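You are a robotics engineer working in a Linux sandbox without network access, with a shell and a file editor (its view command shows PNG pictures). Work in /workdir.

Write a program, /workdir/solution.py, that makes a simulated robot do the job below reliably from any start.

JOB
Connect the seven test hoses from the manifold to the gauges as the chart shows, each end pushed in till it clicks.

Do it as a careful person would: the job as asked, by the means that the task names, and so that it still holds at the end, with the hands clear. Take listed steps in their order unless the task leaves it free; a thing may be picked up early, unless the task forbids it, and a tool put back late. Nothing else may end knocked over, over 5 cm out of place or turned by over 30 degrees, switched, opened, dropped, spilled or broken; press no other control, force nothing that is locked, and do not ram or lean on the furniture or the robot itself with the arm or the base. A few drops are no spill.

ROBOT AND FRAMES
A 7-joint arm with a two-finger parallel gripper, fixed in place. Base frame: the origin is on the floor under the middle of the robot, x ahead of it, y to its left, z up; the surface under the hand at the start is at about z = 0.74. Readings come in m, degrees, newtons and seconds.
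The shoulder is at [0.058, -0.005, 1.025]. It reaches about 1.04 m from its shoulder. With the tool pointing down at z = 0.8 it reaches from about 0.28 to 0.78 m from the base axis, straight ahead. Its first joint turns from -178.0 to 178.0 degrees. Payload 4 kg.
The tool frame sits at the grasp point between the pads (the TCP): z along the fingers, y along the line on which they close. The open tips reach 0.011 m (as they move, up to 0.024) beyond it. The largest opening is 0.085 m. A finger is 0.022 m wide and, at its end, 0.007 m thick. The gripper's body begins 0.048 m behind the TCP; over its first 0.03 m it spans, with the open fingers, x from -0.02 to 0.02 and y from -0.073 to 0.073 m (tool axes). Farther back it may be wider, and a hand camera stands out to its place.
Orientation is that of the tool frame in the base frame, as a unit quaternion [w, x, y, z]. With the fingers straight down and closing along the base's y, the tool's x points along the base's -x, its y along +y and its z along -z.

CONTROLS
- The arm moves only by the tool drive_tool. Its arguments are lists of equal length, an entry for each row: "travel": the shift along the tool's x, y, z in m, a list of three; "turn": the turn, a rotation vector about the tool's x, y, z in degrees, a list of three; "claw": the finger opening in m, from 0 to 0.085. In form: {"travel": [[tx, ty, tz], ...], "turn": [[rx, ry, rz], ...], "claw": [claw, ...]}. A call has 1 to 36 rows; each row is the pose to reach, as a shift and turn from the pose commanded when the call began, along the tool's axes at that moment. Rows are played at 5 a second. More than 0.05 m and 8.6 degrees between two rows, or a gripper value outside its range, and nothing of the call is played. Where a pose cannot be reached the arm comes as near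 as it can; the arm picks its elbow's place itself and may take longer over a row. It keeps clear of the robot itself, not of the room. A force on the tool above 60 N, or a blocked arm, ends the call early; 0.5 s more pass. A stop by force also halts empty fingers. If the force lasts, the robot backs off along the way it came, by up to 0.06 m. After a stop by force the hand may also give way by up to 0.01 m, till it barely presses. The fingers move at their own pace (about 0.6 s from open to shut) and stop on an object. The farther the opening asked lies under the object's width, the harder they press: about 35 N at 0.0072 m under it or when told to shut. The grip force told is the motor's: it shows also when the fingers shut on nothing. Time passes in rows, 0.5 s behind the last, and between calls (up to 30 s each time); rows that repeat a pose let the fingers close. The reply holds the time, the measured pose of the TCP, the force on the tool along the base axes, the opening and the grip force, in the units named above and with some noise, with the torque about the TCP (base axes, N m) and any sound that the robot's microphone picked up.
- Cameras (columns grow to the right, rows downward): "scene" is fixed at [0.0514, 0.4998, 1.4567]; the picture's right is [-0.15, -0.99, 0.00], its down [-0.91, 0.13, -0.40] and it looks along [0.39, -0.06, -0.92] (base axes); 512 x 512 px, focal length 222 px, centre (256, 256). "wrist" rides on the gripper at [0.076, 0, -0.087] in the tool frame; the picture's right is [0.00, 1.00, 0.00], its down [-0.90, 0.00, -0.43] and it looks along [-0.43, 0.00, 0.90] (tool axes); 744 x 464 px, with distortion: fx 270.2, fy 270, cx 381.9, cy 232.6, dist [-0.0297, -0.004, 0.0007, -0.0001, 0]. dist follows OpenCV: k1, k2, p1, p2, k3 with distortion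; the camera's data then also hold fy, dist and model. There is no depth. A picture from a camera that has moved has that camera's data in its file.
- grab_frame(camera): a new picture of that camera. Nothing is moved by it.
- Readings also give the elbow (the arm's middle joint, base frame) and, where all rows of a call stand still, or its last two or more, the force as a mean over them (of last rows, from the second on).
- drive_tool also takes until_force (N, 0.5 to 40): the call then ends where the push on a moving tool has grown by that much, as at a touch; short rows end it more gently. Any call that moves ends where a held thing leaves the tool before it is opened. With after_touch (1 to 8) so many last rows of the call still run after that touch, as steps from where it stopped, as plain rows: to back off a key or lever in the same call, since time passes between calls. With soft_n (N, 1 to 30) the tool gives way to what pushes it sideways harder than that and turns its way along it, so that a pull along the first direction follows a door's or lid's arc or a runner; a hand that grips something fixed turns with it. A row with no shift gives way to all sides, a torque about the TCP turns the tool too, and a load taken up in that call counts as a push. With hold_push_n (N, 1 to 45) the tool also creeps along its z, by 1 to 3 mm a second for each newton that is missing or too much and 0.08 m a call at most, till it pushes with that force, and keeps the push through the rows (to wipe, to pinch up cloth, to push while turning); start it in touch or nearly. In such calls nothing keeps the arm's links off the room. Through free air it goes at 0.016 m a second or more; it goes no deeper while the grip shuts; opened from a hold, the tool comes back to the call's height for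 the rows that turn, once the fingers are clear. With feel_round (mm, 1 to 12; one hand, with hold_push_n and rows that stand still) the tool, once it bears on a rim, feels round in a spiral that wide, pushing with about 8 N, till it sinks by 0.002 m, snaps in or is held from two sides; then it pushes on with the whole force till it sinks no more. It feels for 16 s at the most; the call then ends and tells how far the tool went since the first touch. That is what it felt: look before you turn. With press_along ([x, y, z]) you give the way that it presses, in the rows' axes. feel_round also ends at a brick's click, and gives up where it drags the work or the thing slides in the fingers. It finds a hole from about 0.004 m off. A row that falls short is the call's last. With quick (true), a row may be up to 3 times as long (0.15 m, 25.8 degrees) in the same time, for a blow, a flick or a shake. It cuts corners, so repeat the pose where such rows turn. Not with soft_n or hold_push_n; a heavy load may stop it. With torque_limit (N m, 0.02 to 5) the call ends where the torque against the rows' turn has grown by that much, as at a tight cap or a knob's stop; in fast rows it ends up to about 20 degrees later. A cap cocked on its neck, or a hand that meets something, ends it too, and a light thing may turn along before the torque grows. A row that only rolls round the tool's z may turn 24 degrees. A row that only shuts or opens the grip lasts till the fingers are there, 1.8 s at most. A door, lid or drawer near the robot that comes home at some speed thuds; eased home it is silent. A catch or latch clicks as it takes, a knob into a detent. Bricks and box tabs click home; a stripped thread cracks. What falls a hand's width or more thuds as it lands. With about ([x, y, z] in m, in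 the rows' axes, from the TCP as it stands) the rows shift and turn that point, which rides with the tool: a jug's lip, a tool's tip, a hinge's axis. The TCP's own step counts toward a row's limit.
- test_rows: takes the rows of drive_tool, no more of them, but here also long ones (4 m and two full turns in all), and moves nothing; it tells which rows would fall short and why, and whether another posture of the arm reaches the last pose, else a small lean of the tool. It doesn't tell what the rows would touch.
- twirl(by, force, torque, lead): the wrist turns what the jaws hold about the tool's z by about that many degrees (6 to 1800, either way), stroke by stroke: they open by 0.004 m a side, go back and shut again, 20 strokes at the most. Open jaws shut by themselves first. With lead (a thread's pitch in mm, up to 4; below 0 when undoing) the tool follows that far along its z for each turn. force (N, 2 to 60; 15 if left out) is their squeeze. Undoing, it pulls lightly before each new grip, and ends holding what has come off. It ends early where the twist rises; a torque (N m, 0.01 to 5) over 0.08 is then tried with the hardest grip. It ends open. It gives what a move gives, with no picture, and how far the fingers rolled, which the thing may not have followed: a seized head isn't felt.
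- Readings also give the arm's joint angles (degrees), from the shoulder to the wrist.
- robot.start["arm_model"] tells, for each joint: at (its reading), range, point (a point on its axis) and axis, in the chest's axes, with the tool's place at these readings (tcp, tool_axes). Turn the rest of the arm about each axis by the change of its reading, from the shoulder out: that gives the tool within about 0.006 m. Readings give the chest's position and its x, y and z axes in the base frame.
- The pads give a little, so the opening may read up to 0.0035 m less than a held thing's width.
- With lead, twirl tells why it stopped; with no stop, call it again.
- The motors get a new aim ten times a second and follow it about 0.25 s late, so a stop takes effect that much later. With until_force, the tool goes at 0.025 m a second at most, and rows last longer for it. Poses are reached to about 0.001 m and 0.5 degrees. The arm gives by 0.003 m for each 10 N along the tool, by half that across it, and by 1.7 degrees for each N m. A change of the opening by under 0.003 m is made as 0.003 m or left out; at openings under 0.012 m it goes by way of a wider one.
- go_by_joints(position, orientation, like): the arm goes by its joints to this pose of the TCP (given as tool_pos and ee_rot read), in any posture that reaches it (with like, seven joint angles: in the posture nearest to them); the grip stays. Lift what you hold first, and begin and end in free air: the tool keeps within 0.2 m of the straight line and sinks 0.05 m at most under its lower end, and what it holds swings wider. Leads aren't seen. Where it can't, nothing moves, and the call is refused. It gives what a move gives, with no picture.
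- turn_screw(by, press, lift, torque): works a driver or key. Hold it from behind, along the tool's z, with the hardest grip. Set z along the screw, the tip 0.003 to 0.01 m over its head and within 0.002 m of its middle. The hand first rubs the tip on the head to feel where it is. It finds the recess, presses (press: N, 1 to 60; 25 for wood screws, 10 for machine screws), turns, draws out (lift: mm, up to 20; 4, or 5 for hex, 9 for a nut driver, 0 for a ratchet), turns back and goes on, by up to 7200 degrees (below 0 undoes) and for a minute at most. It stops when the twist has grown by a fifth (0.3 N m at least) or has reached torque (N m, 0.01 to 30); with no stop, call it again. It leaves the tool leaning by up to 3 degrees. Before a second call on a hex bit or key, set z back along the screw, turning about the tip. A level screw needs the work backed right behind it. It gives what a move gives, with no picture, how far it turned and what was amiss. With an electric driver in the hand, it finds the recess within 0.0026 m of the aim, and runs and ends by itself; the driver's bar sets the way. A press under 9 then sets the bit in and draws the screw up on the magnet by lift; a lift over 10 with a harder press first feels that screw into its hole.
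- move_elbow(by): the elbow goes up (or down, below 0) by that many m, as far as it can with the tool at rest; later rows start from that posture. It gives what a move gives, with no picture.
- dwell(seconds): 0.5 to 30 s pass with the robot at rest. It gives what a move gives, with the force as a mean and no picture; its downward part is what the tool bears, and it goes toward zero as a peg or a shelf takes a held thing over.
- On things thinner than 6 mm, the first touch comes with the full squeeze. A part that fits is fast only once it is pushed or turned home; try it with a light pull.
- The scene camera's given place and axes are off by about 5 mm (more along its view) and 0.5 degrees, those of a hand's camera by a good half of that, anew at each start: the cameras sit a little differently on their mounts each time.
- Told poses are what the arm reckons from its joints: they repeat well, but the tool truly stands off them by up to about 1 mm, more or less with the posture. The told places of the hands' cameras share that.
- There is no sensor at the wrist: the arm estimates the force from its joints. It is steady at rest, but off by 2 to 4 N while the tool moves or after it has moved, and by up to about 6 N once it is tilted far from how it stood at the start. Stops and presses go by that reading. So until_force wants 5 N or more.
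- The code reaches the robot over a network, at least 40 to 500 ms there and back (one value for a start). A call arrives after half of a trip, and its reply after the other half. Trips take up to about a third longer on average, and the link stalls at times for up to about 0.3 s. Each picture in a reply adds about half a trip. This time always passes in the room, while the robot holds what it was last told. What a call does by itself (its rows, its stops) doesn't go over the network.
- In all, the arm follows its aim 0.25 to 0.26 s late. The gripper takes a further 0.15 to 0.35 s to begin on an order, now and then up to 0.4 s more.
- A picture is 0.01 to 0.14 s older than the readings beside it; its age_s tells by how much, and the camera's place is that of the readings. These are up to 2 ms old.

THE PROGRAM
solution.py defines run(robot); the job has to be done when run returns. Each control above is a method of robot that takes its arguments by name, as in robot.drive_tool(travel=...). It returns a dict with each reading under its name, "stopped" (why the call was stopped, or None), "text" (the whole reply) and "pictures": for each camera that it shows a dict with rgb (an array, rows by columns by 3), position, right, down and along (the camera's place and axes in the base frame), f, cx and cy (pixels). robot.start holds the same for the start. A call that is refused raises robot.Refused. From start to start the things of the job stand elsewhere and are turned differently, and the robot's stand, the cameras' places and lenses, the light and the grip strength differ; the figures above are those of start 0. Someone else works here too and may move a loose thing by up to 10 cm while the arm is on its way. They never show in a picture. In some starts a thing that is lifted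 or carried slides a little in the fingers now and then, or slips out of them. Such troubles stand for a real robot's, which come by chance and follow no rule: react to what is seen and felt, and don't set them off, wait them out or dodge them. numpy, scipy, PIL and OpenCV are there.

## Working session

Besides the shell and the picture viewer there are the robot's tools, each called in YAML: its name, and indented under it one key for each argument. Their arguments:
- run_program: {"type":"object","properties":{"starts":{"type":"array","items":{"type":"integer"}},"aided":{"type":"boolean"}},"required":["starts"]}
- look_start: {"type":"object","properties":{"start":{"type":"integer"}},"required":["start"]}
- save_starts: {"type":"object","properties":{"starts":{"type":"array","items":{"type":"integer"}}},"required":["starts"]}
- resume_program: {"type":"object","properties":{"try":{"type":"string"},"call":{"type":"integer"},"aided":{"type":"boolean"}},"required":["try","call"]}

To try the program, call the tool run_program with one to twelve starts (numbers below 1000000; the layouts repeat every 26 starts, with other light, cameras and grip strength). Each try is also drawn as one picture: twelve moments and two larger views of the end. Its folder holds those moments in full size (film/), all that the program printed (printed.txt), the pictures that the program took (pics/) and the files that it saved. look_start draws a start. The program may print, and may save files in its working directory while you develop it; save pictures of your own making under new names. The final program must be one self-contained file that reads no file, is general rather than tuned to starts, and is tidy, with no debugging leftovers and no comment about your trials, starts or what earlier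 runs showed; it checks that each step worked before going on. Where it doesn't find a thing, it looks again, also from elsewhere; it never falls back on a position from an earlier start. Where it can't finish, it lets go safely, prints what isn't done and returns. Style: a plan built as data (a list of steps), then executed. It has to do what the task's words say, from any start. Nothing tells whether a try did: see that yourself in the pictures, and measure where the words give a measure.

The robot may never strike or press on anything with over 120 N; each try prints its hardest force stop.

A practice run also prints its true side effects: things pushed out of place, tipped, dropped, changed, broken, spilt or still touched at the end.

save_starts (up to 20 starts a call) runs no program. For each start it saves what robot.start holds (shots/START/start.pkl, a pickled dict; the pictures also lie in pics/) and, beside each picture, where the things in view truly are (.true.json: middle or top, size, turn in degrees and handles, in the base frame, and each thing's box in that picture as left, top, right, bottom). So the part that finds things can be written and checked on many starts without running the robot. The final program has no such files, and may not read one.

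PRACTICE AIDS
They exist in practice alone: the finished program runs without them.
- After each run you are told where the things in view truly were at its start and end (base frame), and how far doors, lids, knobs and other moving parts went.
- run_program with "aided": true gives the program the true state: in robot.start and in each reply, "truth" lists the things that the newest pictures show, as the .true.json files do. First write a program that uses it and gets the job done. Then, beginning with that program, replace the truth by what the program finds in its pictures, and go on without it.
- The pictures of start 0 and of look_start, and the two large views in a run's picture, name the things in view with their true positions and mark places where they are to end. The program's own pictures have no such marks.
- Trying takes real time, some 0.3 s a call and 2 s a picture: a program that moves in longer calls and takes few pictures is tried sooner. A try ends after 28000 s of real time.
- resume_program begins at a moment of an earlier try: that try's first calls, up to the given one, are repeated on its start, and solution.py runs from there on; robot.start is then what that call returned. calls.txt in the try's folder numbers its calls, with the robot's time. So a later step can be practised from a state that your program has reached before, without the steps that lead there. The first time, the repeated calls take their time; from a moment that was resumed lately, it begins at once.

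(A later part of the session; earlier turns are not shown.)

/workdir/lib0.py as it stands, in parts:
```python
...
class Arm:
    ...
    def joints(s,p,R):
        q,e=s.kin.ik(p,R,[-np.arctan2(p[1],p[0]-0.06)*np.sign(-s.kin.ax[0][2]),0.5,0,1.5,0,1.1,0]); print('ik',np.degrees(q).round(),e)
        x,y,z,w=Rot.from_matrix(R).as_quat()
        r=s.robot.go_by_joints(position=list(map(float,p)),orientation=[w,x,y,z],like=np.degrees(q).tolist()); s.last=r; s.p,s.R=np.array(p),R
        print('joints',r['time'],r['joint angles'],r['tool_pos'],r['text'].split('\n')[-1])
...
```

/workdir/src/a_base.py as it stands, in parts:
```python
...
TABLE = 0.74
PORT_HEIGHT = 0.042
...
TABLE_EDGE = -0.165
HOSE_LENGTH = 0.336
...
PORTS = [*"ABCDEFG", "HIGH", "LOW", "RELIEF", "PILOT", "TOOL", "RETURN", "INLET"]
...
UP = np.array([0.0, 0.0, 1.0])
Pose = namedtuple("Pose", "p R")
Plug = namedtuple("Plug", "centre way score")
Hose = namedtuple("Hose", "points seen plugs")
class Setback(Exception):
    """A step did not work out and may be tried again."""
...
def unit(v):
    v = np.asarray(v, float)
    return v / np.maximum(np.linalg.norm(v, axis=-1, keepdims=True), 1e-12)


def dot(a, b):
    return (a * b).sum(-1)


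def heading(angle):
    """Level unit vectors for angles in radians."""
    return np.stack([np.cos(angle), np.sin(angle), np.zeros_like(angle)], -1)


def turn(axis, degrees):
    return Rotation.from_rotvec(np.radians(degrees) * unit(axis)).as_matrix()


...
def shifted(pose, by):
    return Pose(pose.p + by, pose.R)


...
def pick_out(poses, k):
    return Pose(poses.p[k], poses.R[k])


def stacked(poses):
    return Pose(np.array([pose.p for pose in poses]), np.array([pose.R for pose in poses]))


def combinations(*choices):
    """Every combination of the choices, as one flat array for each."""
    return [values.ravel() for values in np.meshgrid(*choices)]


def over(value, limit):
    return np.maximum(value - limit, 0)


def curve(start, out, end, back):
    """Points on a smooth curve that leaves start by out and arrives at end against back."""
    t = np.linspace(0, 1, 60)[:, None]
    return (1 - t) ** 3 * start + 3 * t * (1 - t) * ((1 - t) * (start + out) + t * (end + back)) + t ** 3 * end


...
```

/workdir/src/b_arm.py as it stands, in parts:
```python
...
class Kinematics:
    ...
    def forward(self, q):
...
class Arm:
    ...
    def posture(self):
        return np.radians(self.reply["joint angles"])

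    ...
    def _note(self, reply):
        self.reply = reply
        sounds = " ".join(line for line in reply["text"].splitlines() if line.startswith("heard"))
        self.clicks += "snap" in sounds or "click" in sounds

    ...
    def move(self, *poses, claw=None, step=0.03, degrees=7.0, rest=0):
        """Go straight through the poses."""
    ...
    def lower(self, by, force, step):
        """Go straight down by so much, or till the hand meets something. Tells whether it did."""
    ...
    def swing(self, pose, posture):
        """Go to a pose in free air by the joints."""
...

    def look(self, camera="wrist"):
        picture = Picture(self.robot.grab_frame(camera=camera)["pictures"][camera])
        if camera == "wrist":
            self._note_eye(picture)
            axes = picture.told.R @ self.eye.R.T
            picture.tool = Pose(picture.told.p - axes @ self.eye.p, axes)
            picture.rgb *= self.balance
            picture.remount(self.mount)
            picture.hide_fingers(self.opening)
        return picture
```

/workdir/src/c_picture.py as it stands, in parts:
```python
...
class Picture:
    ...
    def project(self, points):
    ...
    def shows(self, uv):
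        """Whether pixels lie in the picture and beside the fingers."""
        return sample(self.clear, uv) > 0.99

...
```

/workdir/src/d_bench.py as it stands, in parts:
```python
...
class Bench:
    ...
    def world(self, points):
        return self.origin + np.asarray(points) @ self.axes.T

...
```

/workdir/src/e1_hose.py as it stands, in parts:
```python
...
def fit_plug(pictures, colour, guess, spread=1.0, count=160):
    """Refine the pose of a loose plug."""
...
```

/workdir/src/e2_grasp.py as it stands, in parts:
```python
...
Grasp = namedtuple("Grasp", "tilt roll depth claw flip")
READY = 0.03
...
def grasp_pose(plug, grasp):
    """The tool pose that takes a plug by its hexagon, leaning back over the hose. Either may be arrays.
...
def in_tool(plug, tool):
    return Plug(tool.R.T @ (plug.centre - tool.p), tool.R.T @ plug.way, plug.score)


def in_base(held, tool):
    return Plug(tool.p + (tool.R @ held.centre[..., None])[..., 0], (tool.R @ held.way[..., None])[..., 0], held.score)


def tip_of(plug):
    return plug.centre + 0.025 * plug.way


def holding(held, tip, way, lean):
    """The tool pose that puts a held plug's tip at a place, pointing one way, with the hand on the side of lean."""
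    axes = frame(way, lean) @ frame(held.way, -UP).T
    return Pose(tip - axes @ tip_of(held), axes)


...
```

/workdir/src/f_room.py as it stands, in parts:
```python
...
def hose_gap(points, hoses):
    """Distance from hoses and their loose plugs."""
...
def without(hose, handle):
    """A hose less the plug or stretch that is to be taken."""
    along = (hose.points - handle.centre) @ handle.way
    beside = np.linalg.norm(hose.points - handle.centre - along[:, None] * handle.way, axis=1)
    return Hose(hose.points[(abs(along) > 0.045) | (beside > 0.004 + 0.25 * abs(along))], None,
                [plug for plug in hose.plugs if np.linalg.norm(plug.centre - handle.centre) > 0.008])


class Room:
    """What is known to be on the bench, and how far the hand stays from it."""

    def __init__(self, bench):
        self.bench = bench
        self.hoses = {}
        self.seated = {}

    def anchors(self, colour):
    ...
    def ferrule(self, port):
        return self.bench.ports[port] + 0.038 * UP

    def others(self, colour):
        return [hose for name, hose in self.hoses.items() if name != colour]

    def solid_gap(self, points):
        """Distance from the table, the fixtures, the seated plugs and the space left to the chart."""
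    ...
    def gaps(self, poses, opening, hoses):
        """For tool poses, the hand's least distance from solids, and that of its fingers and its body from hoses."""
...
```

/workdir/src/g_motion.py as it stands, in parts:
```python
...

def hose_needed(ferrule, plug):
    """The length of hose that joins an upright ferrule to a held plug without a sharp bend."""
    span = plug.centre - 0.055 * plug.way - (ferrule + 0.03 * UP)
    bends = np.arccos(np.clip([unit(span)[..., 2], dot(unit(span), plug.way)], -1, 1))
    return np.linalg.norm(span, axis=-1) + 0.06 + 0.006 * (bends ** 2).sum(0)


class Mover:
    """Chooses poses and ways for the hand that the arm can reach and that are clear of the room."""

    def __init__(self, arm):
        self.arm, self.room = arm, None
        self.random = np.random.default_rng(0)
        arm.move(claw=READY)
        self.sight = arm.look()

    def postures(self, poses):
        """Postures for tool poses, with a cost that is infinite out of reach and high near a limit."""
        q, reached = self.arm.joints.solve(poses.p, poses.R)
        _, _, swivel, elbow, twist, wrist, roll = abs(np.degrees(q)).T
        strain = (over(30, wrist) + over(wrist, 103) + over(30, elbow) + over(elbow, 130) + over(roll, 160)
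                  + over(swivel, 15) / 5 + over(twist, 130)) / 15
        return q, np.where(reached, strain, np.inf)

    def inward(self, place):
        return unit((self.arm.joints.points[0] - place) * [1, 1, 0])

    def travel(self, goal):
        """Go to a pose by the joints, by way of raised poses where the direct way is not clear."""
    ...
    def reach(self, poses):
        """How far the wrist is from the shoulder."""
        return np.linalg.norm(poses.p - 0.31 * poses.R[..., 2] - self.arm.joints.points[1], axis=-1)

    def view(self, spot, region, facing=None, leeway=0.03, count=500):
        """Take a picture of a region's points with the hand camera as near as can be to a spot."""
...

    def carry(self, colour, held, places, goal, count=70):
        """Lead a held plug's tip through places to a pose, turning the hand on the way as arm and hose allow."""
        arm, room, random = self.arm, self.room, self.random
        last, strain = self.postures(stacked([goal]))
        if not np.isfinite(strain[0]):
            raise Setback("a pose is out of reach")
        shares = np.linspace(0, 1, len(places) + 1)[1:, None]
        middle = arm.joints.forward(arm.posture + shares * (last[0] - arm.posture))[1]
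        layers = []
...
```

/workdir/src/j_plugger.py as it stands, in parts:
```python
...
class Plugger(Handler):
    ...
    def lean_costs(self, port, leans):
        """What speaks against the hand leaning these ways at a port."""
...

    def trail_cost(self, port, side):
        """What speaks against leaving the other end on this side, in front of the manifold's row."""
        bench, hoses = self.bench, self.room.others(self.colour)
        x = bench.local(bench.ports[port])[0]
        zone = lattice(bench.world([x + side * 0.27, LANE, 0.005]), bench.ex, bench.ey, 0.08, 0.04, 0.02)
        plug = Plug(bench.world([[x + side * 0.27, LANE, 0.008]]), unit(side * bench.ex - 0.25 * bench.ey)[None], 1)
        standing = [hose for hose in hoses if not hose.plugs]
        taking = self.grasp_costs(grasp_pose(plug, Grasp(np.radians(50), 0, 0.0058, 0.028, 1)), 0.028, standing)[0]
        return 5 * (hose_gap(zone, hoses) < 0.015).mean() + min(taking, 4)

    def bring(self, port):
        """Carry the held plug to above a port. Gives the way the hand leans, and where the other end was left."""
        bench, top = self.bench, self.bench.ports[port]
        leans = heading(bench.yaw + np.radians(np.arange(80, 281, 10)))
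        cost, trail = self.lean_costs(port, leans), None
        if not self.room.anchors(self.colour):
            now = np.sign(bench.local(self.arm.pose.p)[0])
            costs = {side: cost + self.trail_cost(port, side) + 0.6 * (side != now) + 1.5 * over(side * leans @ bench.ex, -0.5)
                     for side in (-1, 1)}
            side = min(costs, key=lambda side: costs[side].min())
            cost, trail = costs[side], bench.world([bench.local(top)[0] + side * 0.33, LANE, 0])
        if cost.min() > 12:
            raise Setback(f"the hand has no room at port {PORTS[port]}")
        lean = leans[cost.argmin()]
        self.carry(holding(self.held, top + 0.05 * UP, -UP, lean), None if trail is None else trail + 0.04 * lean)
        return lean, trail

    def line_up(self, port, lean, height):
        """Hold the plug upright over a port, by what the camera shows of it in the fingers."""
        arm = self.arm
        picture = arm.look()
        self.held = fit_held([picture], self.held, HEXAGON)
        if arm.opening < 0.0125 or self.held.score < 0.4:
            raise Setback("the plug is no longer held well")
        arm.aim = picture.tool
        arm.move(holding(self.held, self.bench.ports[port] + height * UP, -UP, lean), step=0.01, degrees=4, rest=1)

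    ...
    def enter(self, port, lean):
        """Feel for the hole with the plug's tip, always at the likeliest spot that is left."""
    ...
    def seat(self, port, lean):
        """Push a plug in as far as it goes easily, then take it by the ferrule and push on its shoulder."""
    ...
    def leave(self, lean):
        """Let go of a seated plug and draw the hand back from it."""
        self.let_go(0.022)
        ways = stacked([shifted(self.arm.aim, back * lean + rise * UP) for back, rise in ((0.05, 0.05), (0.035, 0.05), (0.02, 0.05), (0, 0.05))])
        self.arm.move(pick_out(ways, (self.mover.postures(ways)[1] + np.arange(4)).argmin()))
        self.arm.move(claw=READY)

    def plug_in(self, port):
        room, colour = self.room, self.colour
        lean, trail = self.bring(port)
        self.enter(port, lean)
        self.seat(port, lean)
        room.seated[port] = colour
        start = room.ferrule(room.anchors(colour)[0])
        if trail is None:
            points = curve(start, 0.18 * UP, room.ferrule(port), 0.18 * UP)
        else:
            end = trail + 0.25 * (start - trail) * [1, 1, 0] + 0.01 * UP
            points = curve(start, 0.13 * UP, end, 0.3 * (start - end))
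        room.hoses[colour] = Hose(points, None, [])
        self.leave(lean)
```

View /workdir/v/top.png

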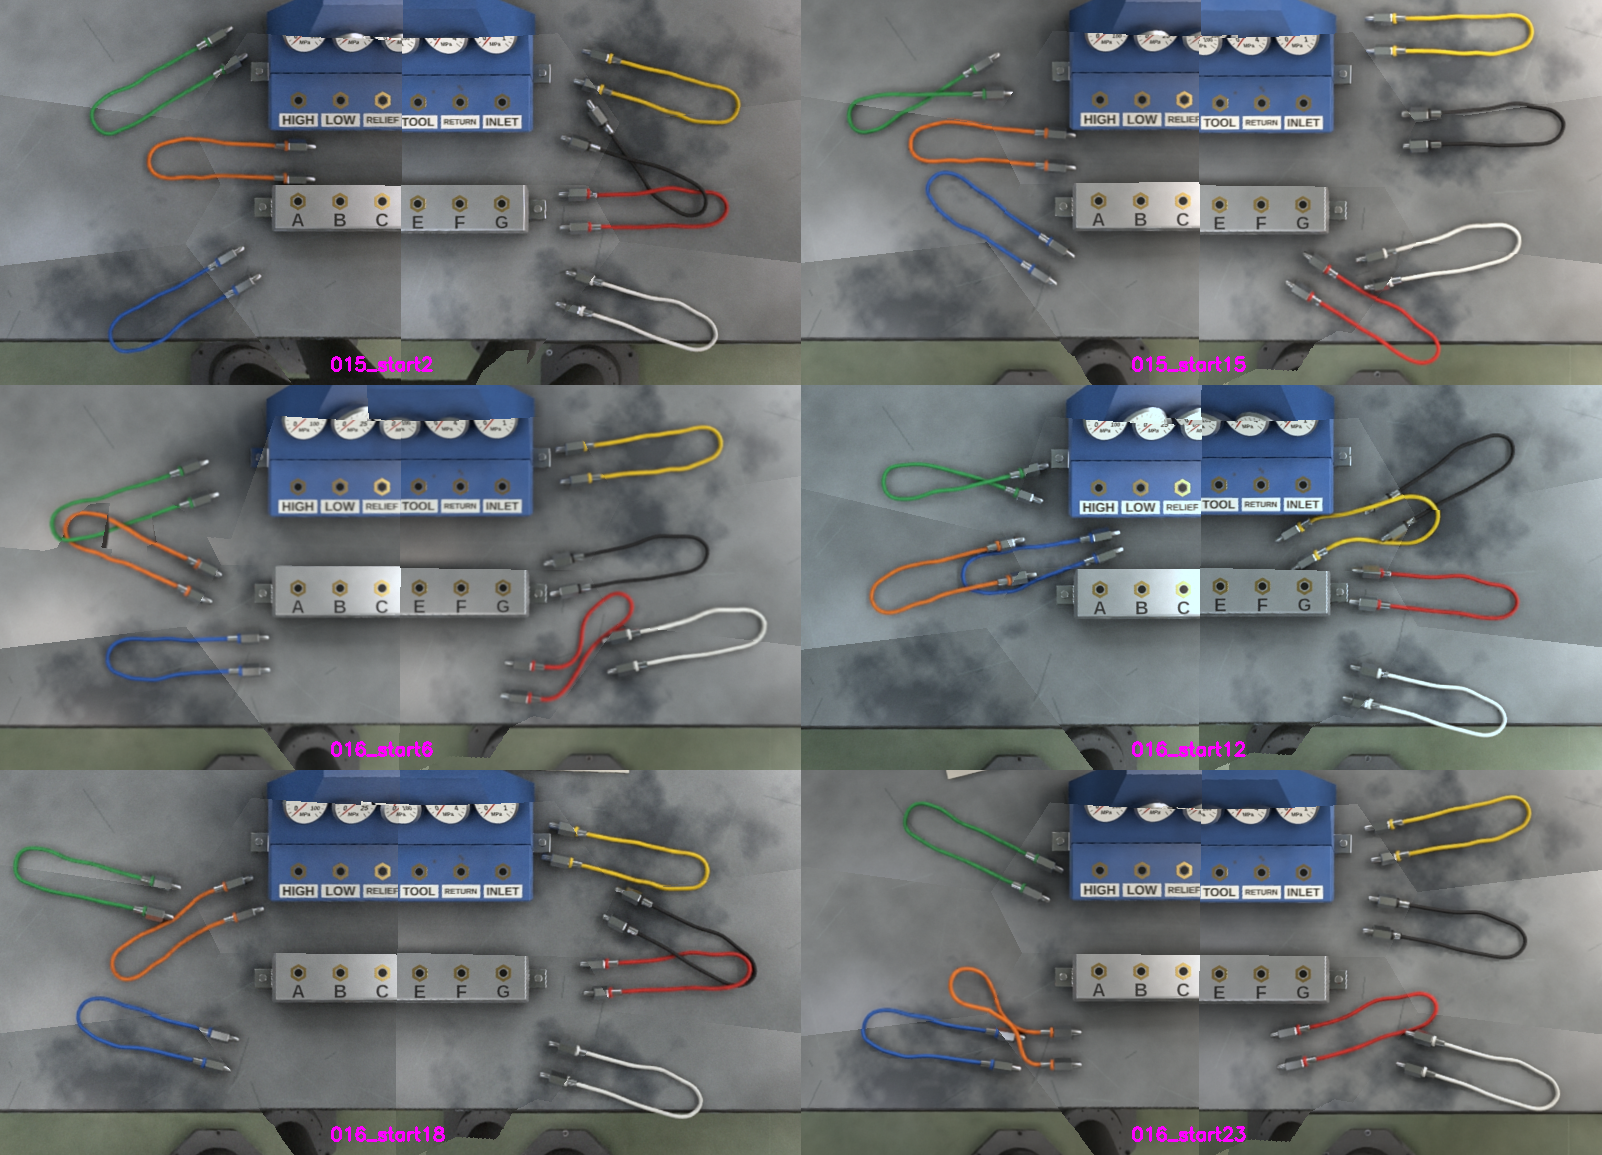

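```bash
cd /workdir && grep -B1 "pick SETBACK" runs/022_start14/log.txt | cut -c1-140 | head -4; python3 - <<'EOF'
import re
s=open('src/g_motion.py').read()
a=s.index("    def carry(self, colour"); s=s[:a].rstrip()+"\n\n\n"
a=s.index("def hose_needed"); b=s.index("class Mover"); s=s[:a]+s[b:]
open('src/g_motion.py','w').write(s)
s=open('src/b_arm.py').read()
s=s.replace('''    def look(self, camera''','''    def wait(self, seconds):
        self._note(self.robot.dwell(seconds=seconds))

    def look(self, camera''')
open('src/b_arm.py','w').write(s)
EOF
cat > src/i_hands.py <<'EOF'
# ---------------------------------------------------------------- handling hoses

# A handle is a plug, or a stretch of hose (score 0) at some length along it.
Choice = namedtuple("Choice", "cost handle grasp along")
# A stop is a place (bench frame) for the held handle, or for the tip that hangs from it.
Stop = namedtuple("Stop", "place hanging pause", defaults=(False, 0))
LANE = -0.08


def hose_needed(ferrule, plug):
    """The length of hose that joins an upright ferrule to a held plug without a sharp bend."""
    span = plug.centre - 0.055 * plug.way - (ferrule + 0.03 * UP)
    bends = np.arccos(np.clip([unit(span)[..., 2], dot(unit(span), plug.way)], -1, 1))
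    return np.linalg.norm(span, axis=-1) + 0.06 + 0.006 * (bends ** 2).sum(0)


class Handler:
    """Picks hoses up, carries them and lays them down."""

    def __init__(self, mover):
        self.arm, self.mover, self.random = mover.arm, mover, mover.random
        self.colour = self.held = self.along = None

    @property
    def room(self):
        return self.mover.room

    @property
    def bench(self):
        return self.room.bench

    def grasp_costs(self, poses, claw, hoses, floor=0.001):
        """What speaks against coming down to tool poses and shutting the fingers there."""
        cost = np.full(len(poses.p), np.inf)
        fits = (self.room.gaps(poses, claw, [])[0] > floor) & (self.mover.reach(poses) < 0.73) & (poses.R[:, 2, 2] < -0.3)
        if fits.any():
            poses = pick_out(poses, fits)
            stages = [(0, claw), (0, claw - 0.01), (0.012, claw), (0.03, claw), (0.06, claw)]
            solid, fingers, body = np.min([self.room.gaps(shifted(poses, rise * UP), opening, hoses)
                                           for rise, opening in stages], 0)
            strain = np.maximum(*(self.mover.postures(shifted(poses, rise * UP))[1] for rise in (0, 0.06)))
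            cost[fits] = (np.where(solid > floor, strain, np.inf) + 500 * over(0.004, fingers) + 80 * over(0.005, body)
                          + 3 * abs(poses.R[:, 2, 1]))
        return cost

    def best_grasp(self, colour, handle, tilts, rolls, depths, claws, flips):
        hoses = self.room.others(colour) + [without(self.room.hoses[colour], handle)]
        choices = []
        for claw in claws:
            grasps = Grasp(*combinations(np.radians(tilts), np.radians(rolls), depths, claw, flips))
            cost = (self.grasp_costs(grasp_pose(handle, grasps), claw, hoses, 0.001 * (handle.score > 0))
                    + 300 * over(0.006, grasps.depth) + 20 * (max(depths) - grasps.depth) + 60 * (claws[0] - claw)
                    + abs(grasps.tilt - np.radians(tilts[0])) * (6 if len(flips) == 1 else 0.5))
            k = cost.argmin()
            choices.append(Choice(cost[k], handle, Grasp(*(values[k] for values in grasps)), None))
        return min(choices, key=lambda choice: choice.cost)

    def cheapest(self, choices, chance):
        """The best of the choices; by chance another one gets its turn."""
        return min(choices, key=lambda choice: choice.cost + chance * self.random.random(),
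                   default=Choice(np.inf, None, None, None))

    def plugging_grasp(self, colour, chance):
        """The best grasp that leaves a plug's nose free and in the camera's view."""
        rolls = [0, -5, 5, *range(10, 351, 10)]
        return self.cheapest([self.best_grasp(colour, plug, (50, 46, 55), rolls, (0.004, 0.0058, 0.008, 0.01), (0.028, 0.023), [1])
                              for plug in self.room.hoses[colour].plugs], chance)

    def moving_grasp(self, colour, chance):
        """The best grasp of any kind: on a plug, or else on the hose itself."""
        hose, tilts = self.room.hoses[colour], (0, 20, -20, 40, -40)
        choices = [self.best_grasp(colour, plug, tilts, (0, -10, 10, -30, 30, -60, 60), (0.003, 0.006), (0.028, 0.023), [1, -1])
                   for plug in hose.plugs]
        if self.cheapest(choices, 0).cost > 2.5 or chance > 1:
            points, ways = hose.points.copy(), unit(np.gradient(hose.points, axis=0))
            points[:, 2] = np.maximum(points[:, 2], TABLE + 0.003)
            for k in range(20 if self.room.anchors(colour) else 3, len(points) - 4, 2):
                if hose.seen[k - 2:k + 3].min() > 0.3 and hose.seen[:k].mean() > 0.3:
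                    choice = self.best_grasp(colour, Plug(points[k], ways[k], 0), tilts, (0, -30, 30),
                                             (0.002, 0.006, 0.012), (0.028, 0.018), [1, -1])
                    along = HOSE_LENGTH * k / (len(points) - 1)
                    choices.append(choice._replace(cost=choice.cost + 1 + 12 * abs(along - 0.27), along=along))
        return self.cheapest(choices, chance)

    def pick(self, colour, choice, pictures):
        """Take a hose as chosen, after a last look at it, and lift it a little."""
        arm, (_, handle, grasp, along) = self.arm, choice
        self.mover.travel(shifted(grasp_pose(handle, grasp), 0.06 * UP))
        picture = arm.look()
        arm.aim = picture.tool
        if along is None:
            handle = fit_plug(pictures + [picture], colour, handle, 0.5, 300)
            in_view = picture.shows(picture.project(handle.centre + np.outer([-0.03, 0, 0.02], handle.way))).all()
            if in_view and fit_plug([picture], colour, handle, 0.15).score < 0.55 * handle.score:
                raise Setback(f"the {colour} plug is no longer where it was")
        pose = grasp_pose(handle, grasp)
        pose = shifted(pose, over(0.001, self.room.gaps(stacked([pose]), grasp.claw, [])[0][0]) * UP)
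        arm.move(shifted(pose, 0.02 * UP), claw=grasp.claw)
        if arm.lower(0.02 if along is None else 0.022, 8, 0.004) and arm.pose.p[2] > pose.p[2] + 0.003:
            raise Setback("the fingers came down on something")
        held = in_tool(handle, arm.pose)
        arm.move(claw=0, rest=1)
        if not (0.0125 < arm.opening < 0.0195 if along is None else 0.0015 < arm.opening < 0.006):
            raise Setback(f"the fingers did not get hold of the {colour} hose")
        self.colour, self.held, self.along = colour, held, along
        arm.move(shifted(arm.aim, 0.04 * UP))

    def hanging_tip(self, axes):
        """Where the far tip of a lifted hose hangs, from the TCP."""
        centre, way = axes @ self.held.centre, axes @ self.held.way
        if self.along is not None:
            return centre + 0.02 * way * [1, 1, 0] - self.tail() * UP
        under = unit(axes[..., 2] - way * dot(axes[..., 2], way)[:, None])
        back = 0.055 + 0.035 * np.minimum(np.linalg.norm(way[:, :2], axis=1, keepdims=True), 0.7)
        return centre + back * unit((under - way) * [1, 1, 0]) - (0.348 + 0.06 * way[:, 2:]) * UP

    def tail(self):
        """How much hose hangs from the fingers when they lift it."""
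        if self.along is None:
            return HOSE_LENGTH
        return 0.02 + max(HOSE_LENGTH - self.along, 0 if self.room.anchors(self.colour) else self.along)

    def stop_poses(self, stop, axes, count=70):
        """Poses for a stop with the hand turned about as given, their postures and what speaks against them."""
        room, random, place = self.room, self.random, self.bench.world(stop.place)
        size = np.linspace(0, 1, count)[:, None]
        axes = Rotation.from_rotvec(0.5 * size * random.normal(0, 1, (count, 3))).as_matrix() @ axes
        stray = size * random.normal(0, 0.05, (count, 1)) * self.mover.inward(place) * (stop.place[2] > 0.02 and not stop.pause)
        poses = Pose(place + stray - (self.hanging_tip(axes) if stop.hanging else axes @ self.held.centre), axes)
        taut = 0
        for port in room.anchors(self.colour):
            lead, root = (self.along or HOSE_LENGTH + 0.02) - 0.03, room.ferrule(port)
            span = poses.p + axes @ self.held.centre - root
            poses = shifted(poses, -over(np.linalg.norm(span, axis=1, keepdims=True), lead - 0.015) * unit(span))
            taut = 60 * over(hose_needed(root, in_base(self.held, poses)), lead - 0.035)
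        q, strain = self.mover.postures(poses)
        solid, *soft = room.gaps(poses, self.arm.opening, room.others(self.colour))
        return poses, q, (strain + taut + 30 * np.linalg.norm(stray, axis=1) + 60 * over(0.02, np.min(soft, 0))
                          + 6 * over(axes[:, 2, 2], -0.55) + np.where(solid < 0.008, np.inf, 0))

    def carry(self, stops, goal=None):
        """Go by way of the stops to a pose, turning the hand on the way as arm and hose allow."""
        arm = self.arm
        layers = [(stacked([goal]), *self.mover.postures(stacked([goal])))] if goal else []
        last = layers[0][1][0] if goal else arm.posture
        shares = np.minimum(np.linspace(0, 1, len(stops) + 1)[1:, None] * len(stops) / max(len(stops) - 2, 1), 1)
        turns = arm.joints.forward(arm.posture + shares * (last - arm.posture))[1]
        layers = [self.stop_poses(stop, axes) for stop, axes in zip(stops, turns)] + layers
        totals, before, ways = np.zeros(1), arm.posture[None], [[]]
        for (_, q, cost), stop in zip(layers, [Stop(None), *stops]):
            steps = totals + np.square(q[:, None] - before) @ [1, 1, 1, 1, 1, 2, 0.5] * (1 + 3 * stop.pause)
            totals, before = steps.min(1) + cost, q
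            ways = [ways[parent] + [k] for k, parent in enumerate(steps.argmin(1))]
        if not np.isfinite(totals.min()):
            raise Setback("there is no way to carry a hose")
        for (poses, q, _), k, stop in zip(layers, ways[totals.argmin()], [*stops, Stop(None)]):
            arm.swing(pick_out(poses, k), q[k])
            if stop.pause:
                arm.wait(stop.pause)
            if arm.opening < 0.001:
                raise Setback("a hose slipped out of the fingers")

    def place_of(self, pose):
        return self.bench.local(in_base(self.held, pose).centre)

    def landing_stops(self, landing):
        """Stops that lift the hose till it hangs, lead it around the fixtures and set its far tip on a spot."""
        x, y, z = self.place_of(self.arm.pose)
        stops = [Stop([x, y, max(z, 0.6 * self.tail())])]
        corners = [[np.sign(x) * max(abs(x), 0.25) if y > -0.05 else x, max(y, LANE)], landing[:2]]
        if corners[0][0] * landing[0] < 0.21 * abs(corners[0][0]):
            corners[1:1] = [[np.clip(u, -0.24, 0.24), LANE] for u, v in corners if v > -0.05]
        path = [np.array(corners[0])]
        for corner in corners[1:]:
            path += list(np.linspace(path[-1], corner, int(np.linalg.norm(corner - path[-1]) / 0.18) + 2)[1:])
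        stops += [Stop([*point, 0.035], True) for point in path[:-1]]
        return stops + [Stop([*landing[:2], 0.025], True, 2.5), Stop([*landing[:2], -0.02], True)]

    def arching_stops(self, port, end):
        """Stops that lead the held end of a hose seated in a port between a place and the space above that port."""
        root = self.bench.local(self.bench.ports[port])
        if abs(end[0]) < 0.19 and end[1] > -0.03:
            return [Stop([*end[:2], 0.2]), Stop([*(0.35 * root + 0.65 * end)[:2], 0.275]), Stop([root[0], -0.02, 0.295])]
        return [Stop([(0.2 * root + 0.8 * end)[0], end[1] if end[1] > 0 else min(end[1], LANE), 0.16]),
                Stop([(0.6 * root + 0.4 * end)[0], min(end[1], -0.06) if end[1] < 0 else 0, 0.26])]

    def carry_to(self, goal, landing=None):
        """Carry the held handle to a pose. The far end of a loose hose is left at the landing (bench frame)."""
        here, there = self.place_of(self.arm.pose), self.place_of(goal)
        for port in self.room.anchors(self.colour):
            return self.carry(self.arching_stops(port, here) + self.arching_stops(port, there)[::-1], goal)
        middle = 0.6 * there + 0.4 * landing
        self.carry(self.landing_stops(landing) + [Stop([*middle[:2], 0.4 * self.tail() + 0.6 * there[2]])], goal)

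    def landings(self, port):
        """Spots (bench frame) where the free plug of a hose seated in a port may be left, and their costs."""
        bench, room = self.bench, self.room
        radius, angle = combinations([0.16, 0.19, 0.215], np.radians(np.arange(0, 360, 6.0)))
        ways = heading(angle)
        spots = bench.ports[port] + radius[:, None] * ways + (0.009 - PORT_HEIGHT) * UP
        x, y, _ = bench.local(spots).T
        fits = (y > TABLE_EDGE + 0.065) & (y < 0.03) & ((abs(x) > 0.23) | (y < -0.065))
        spots, ways, radius, y = spots[fits], ways[fits], radius[fits], y[fits]
        hoses = room.others(self.colour)
        cost = 60 * over(0.05, hose_gap(spots, hoses)) + 20 * abs(radius - 0.19) + 40 * over(-0.07, y)
        for skew in (-25, 0, 25):
            plugs = Plug(spots, unit(ways @ turn(UP, skew).T - 0.2 * UP), 1)
            poses = grasp_pose(plugs, Grasp(np.radians(50), 0, 0.0058, 0.028, 1))
            cost += np.minimum(self.grasp_costs(poses, 0.028, hoses), 4) / 3
        return bench.local(spots), cost

    def resting_place(self, soon):
        """A pose in which to lay the held handle down so that its plug can be taken well, and the hose's far end."""
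        bench, room, anchors = self.bench, self.room, self.room.anchors(self.colour)
        x, y, angle = combinations(np.arange(-0.4, 0.41, 0.04), np.arange(-0.1, 0.2, 0.03), np.radians(np.arange(0, 360, 15)))
        plugs = Plug(bench.world(np.c_[x, y, np.full(len(x), 0.0075)]), heading(angle + bench.yaw - np.pi / 2), 1)
        length = 0.08 if anchors else 0.8 * self.tail()
        lines = plugs.centre[:, None] + np.linspace(0.02, -length, 12)[:, None] * plugs.way[:, None]
        local = bench.local(lines)
        cost = 60 * over(0.05, hose_gap(lines, room.others(self.colour))).mean(1) + 20 * over(-0.07, local[..., 1]).max(1)
        cost += 2 * np.linalg.norm(plugs.centre - self.arm.pose.p, axis=1) + (0 if soon else 15 * over(0.06, local[..., 1]).mean(1))
        cost[(room.solid_gap(lines + 0.03 * UP).min(1) < 0.032) | (local[..., 1].min(1) < TABLE_EDGE + 0.06)
             | (abs(local[..., 0]).max(1) > 0.46) | ((abs(local[..., 0]) < 0.21) & (local[..., 1] > -0.06)).any(1)] = np.inf
        for port in anchors:
            span = (plugs.centre - bench.ports[port]) * [1, 1, 0]
            cost += 30 * abs(np.linalg.norm(span, axis=1) - 0.22) + 10 * (1 - dot(unit(span), plugs.way))
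        order = np.argsort(cost)[:150]
        plugs = Plug(plugs.centre[order], plugs.way[order], 1)
        poses = holding(self.held, tip_of(plugs) + 0.004 * UP, plugs.way, UP)
        taking = grasp_pose(plugs, Grasp(np.radians(50), 0, 0.0058, 0.028, 1))
        cost = (cost[order] + self.grasp_costs(poses, 0.028, room.others(self.colour))
                + soon * self.grasp_costs(taking, 0.028, room.others(self.colour)).clip(0, 20))
        k = cost.argmin()
        if not np.isfinite(cost[k]):
            raise Setback("there is no place to lay a hose down")
        return pick_out(poses, k), lines[order[k], -1]

    def lay_down(self, soon):
        """Lay the held hose down in a free place, to be plugged in soon or later."""
        arm, bench, colour, anchors = self.arm, self.bench, self.colour, self.room.anchors(self.colour)
        if anchors and self.along is not None:
            spots, cost = self.landings(anchors[0])
            spot, root = spots[(cost + self.random.random(len(cost))).argmin()], bench.local(bench.ports[anchors[0]])
            rest = spot + 0.7 * self.tail() * unit((root - spot) * [1, 1, 0]) + 0.5 * self.tail() * UP
            self.carry(self.landing_stops(spot) + [Stop([*rest[:2], max(rest[2], 0.12 * (rest[1] > -0.06))])])
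            self.room.hoses[colour] = trailing(self.room.ferrule(anchors[0]), bench.world(spot))
        else:
            pose, end = self.resting_place(soon)
            self.carry_to(shifted(pose, 0.04 * UP), bench.local(end))
            arm.lower(0.043, 6, 0.005)
            plug = in_base(self.held, pose)
            hose = trailing(self.room.ferrule(anchors[0]), plug.centre) if anchors else guessed(np.linspace(end, plug.centre, 40))
            self.room.hoses[colour] = hose
        self.let_go()
        arm.move(shifted(arm.aim, 0.06 * UP))

    def let_go(self, claw=READY):
        self.arm.move(claw=claw, rest=1)
        self.colour = self.held = self.along = None


EOF
python3 - <<'EOF'
s=open('/workdir/src/j_plugger.py').read()
a=s.index("    def trail_cost"); b=s.index("    def line_up")
s=s[:a]+'''    def bring(self, port):
        """Carry the held plug to above a port. Gives the way the hand leans, and where the other end was left."""
        bench, top = self.bench, self.bench.ports[port]
        leans = heading(bench.yaw + np.radians(np.arange(80, 281, 10)))
        cost, landing = self.lean_costs(port, leans), None
        if not self.room.anchors(self.colour):
            spots, costs = self.landings(port)
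            toward = unit((bench.world(spots) - top) * [1, 1, 0])
            costs += 1.5 * np.linalg.norm(spots - self.place_of(self.arm.pose), axis=1)
            costs = costs[:, None] + 2.5 * over(toward @ leans.T, -0.5)
            k = (costs + cost).min(1).argmin()
            cost, landing = cost + costs[k] - costs[k].min(), spots[k]
        if cost.min() > 15:
            raise Setback(f"the hand has no room at port {PORTS[port]}")
        lean = leans[cost.argmin()]
        self.carry_to(holding(self.held, top + 0.05 * UP, -UP, lean), landing)
        return lean, landing

'''+s[b:]
a=s.index("        lean, trail = self.bring")
s=s[:a]+'''        lean, landing = self.bring(port)
        self.enter(port, lean)
        self.seat(port, lean)
        room.seated[port] = colour
        start = room.ferrule(room.anchors(colour)[0])
        room.hoses[colour] = arch(start, room.ferrule(port)) if landing is None else trailing(start, self.bench.world(landing))
        self.leave(lean)


'''
open('/workdir/src/j_plugger.py','w').write(s)
s=open('/workdir/src/f_room.py').read()
s=s.replace('''class Room:''','''def guessed(points):
    """A hose that is believed to run through points, but has not been seen there."""
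    return Hose(points, np.zeros(len(points)), [])


def arch(ferrule, other):
    return guessed(curve(ferrule, 0.17 * UP, other, 0.17 * UP))


def trailing(ferrule, end):
    return guessed(curve(ferrule, 0.13 * UP, end, 0.3 * (ferrule - end)))


class Room:''')
open('/workdir/src/f_room.py','w').write(s)
EOF
```

```text
149 drive 300.5 2 q [15, 57, -7, 73, -33, 63, 156] (72.1 91.5 66.7) F [-1.27, 1.04, 3.65] o 0.0 30.1   
< 149 pick SETBACK the fingers did not get hold of the white hose
--
194 drive 386.3 2 q [29, 45, -2, 56, -4, 79, 103] (119.9 109.6 209.0) F [-1.1, 0.61, 0.93] o 0.0 30.8   
```

```bash
cd /workdir && wc -l src/*.py dev/*.py && cat mk.sh lg.sh
```

```text
   119 src/a_base.py
   170 src/b_arm.py
    86 src/c_picture.py
   116 src/d_bench.py
   231 src/e1_hose.py
    45 src/e2_grasp.py
    98 src/f_room.py
    94 src/g_motion.py
   119 src/h_finder.py
   261 src/i_hands.py
   135 src/j_plugger.py
    85 src/k_job.py
    72 dev/common.py
    55 dev/fake.py
    15 dev/full.py
    85 dev/hooks.py
    18 dev/lab.py
    13 dev/resume17.py
    69 dev/rod.py
    16 dev/survey1.py
     8 dev/t.py
    13 dev/t_cal.py
    11 dev/t_held.py
    22 dev/t_hose.py
    20 dev/t_land.py
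    31 dev/t_lean.py
    56 dev/t_ports.py
    18 dev/t_replay.py
    31 dev/t_rod.py
    24 dev/t_survey.py
    12 dev/v_black.py
    22 dev/v_hand.py
     7 dev/v_held.py
     6 dev/v_pics.py
    11 dev/v_top.py
    50 dev/watches.py
     7 dev/x1.py
   114 dev/x2.py
    13 dev/x3.py
    21 dev/x4.py
    14 dev/x5.py
  2413 total
#!/bin/bash
cd /workdir; if [ -z "$1" ]; then cat src/*.py > solution.py; else (cat src/*.py dev/hooks.py dev/watches.py; echo "$2"; cat dev/$1.py) > solution.py; fi; python3 -m py_compile solution.py
#!/bin/bash
grep -vE "PIC|^[0-9]+ (drive|go_by)" $(ls -d /workdir/runs/$1*|tail -1)/log.txt | cut -c1-${2:-190}
```

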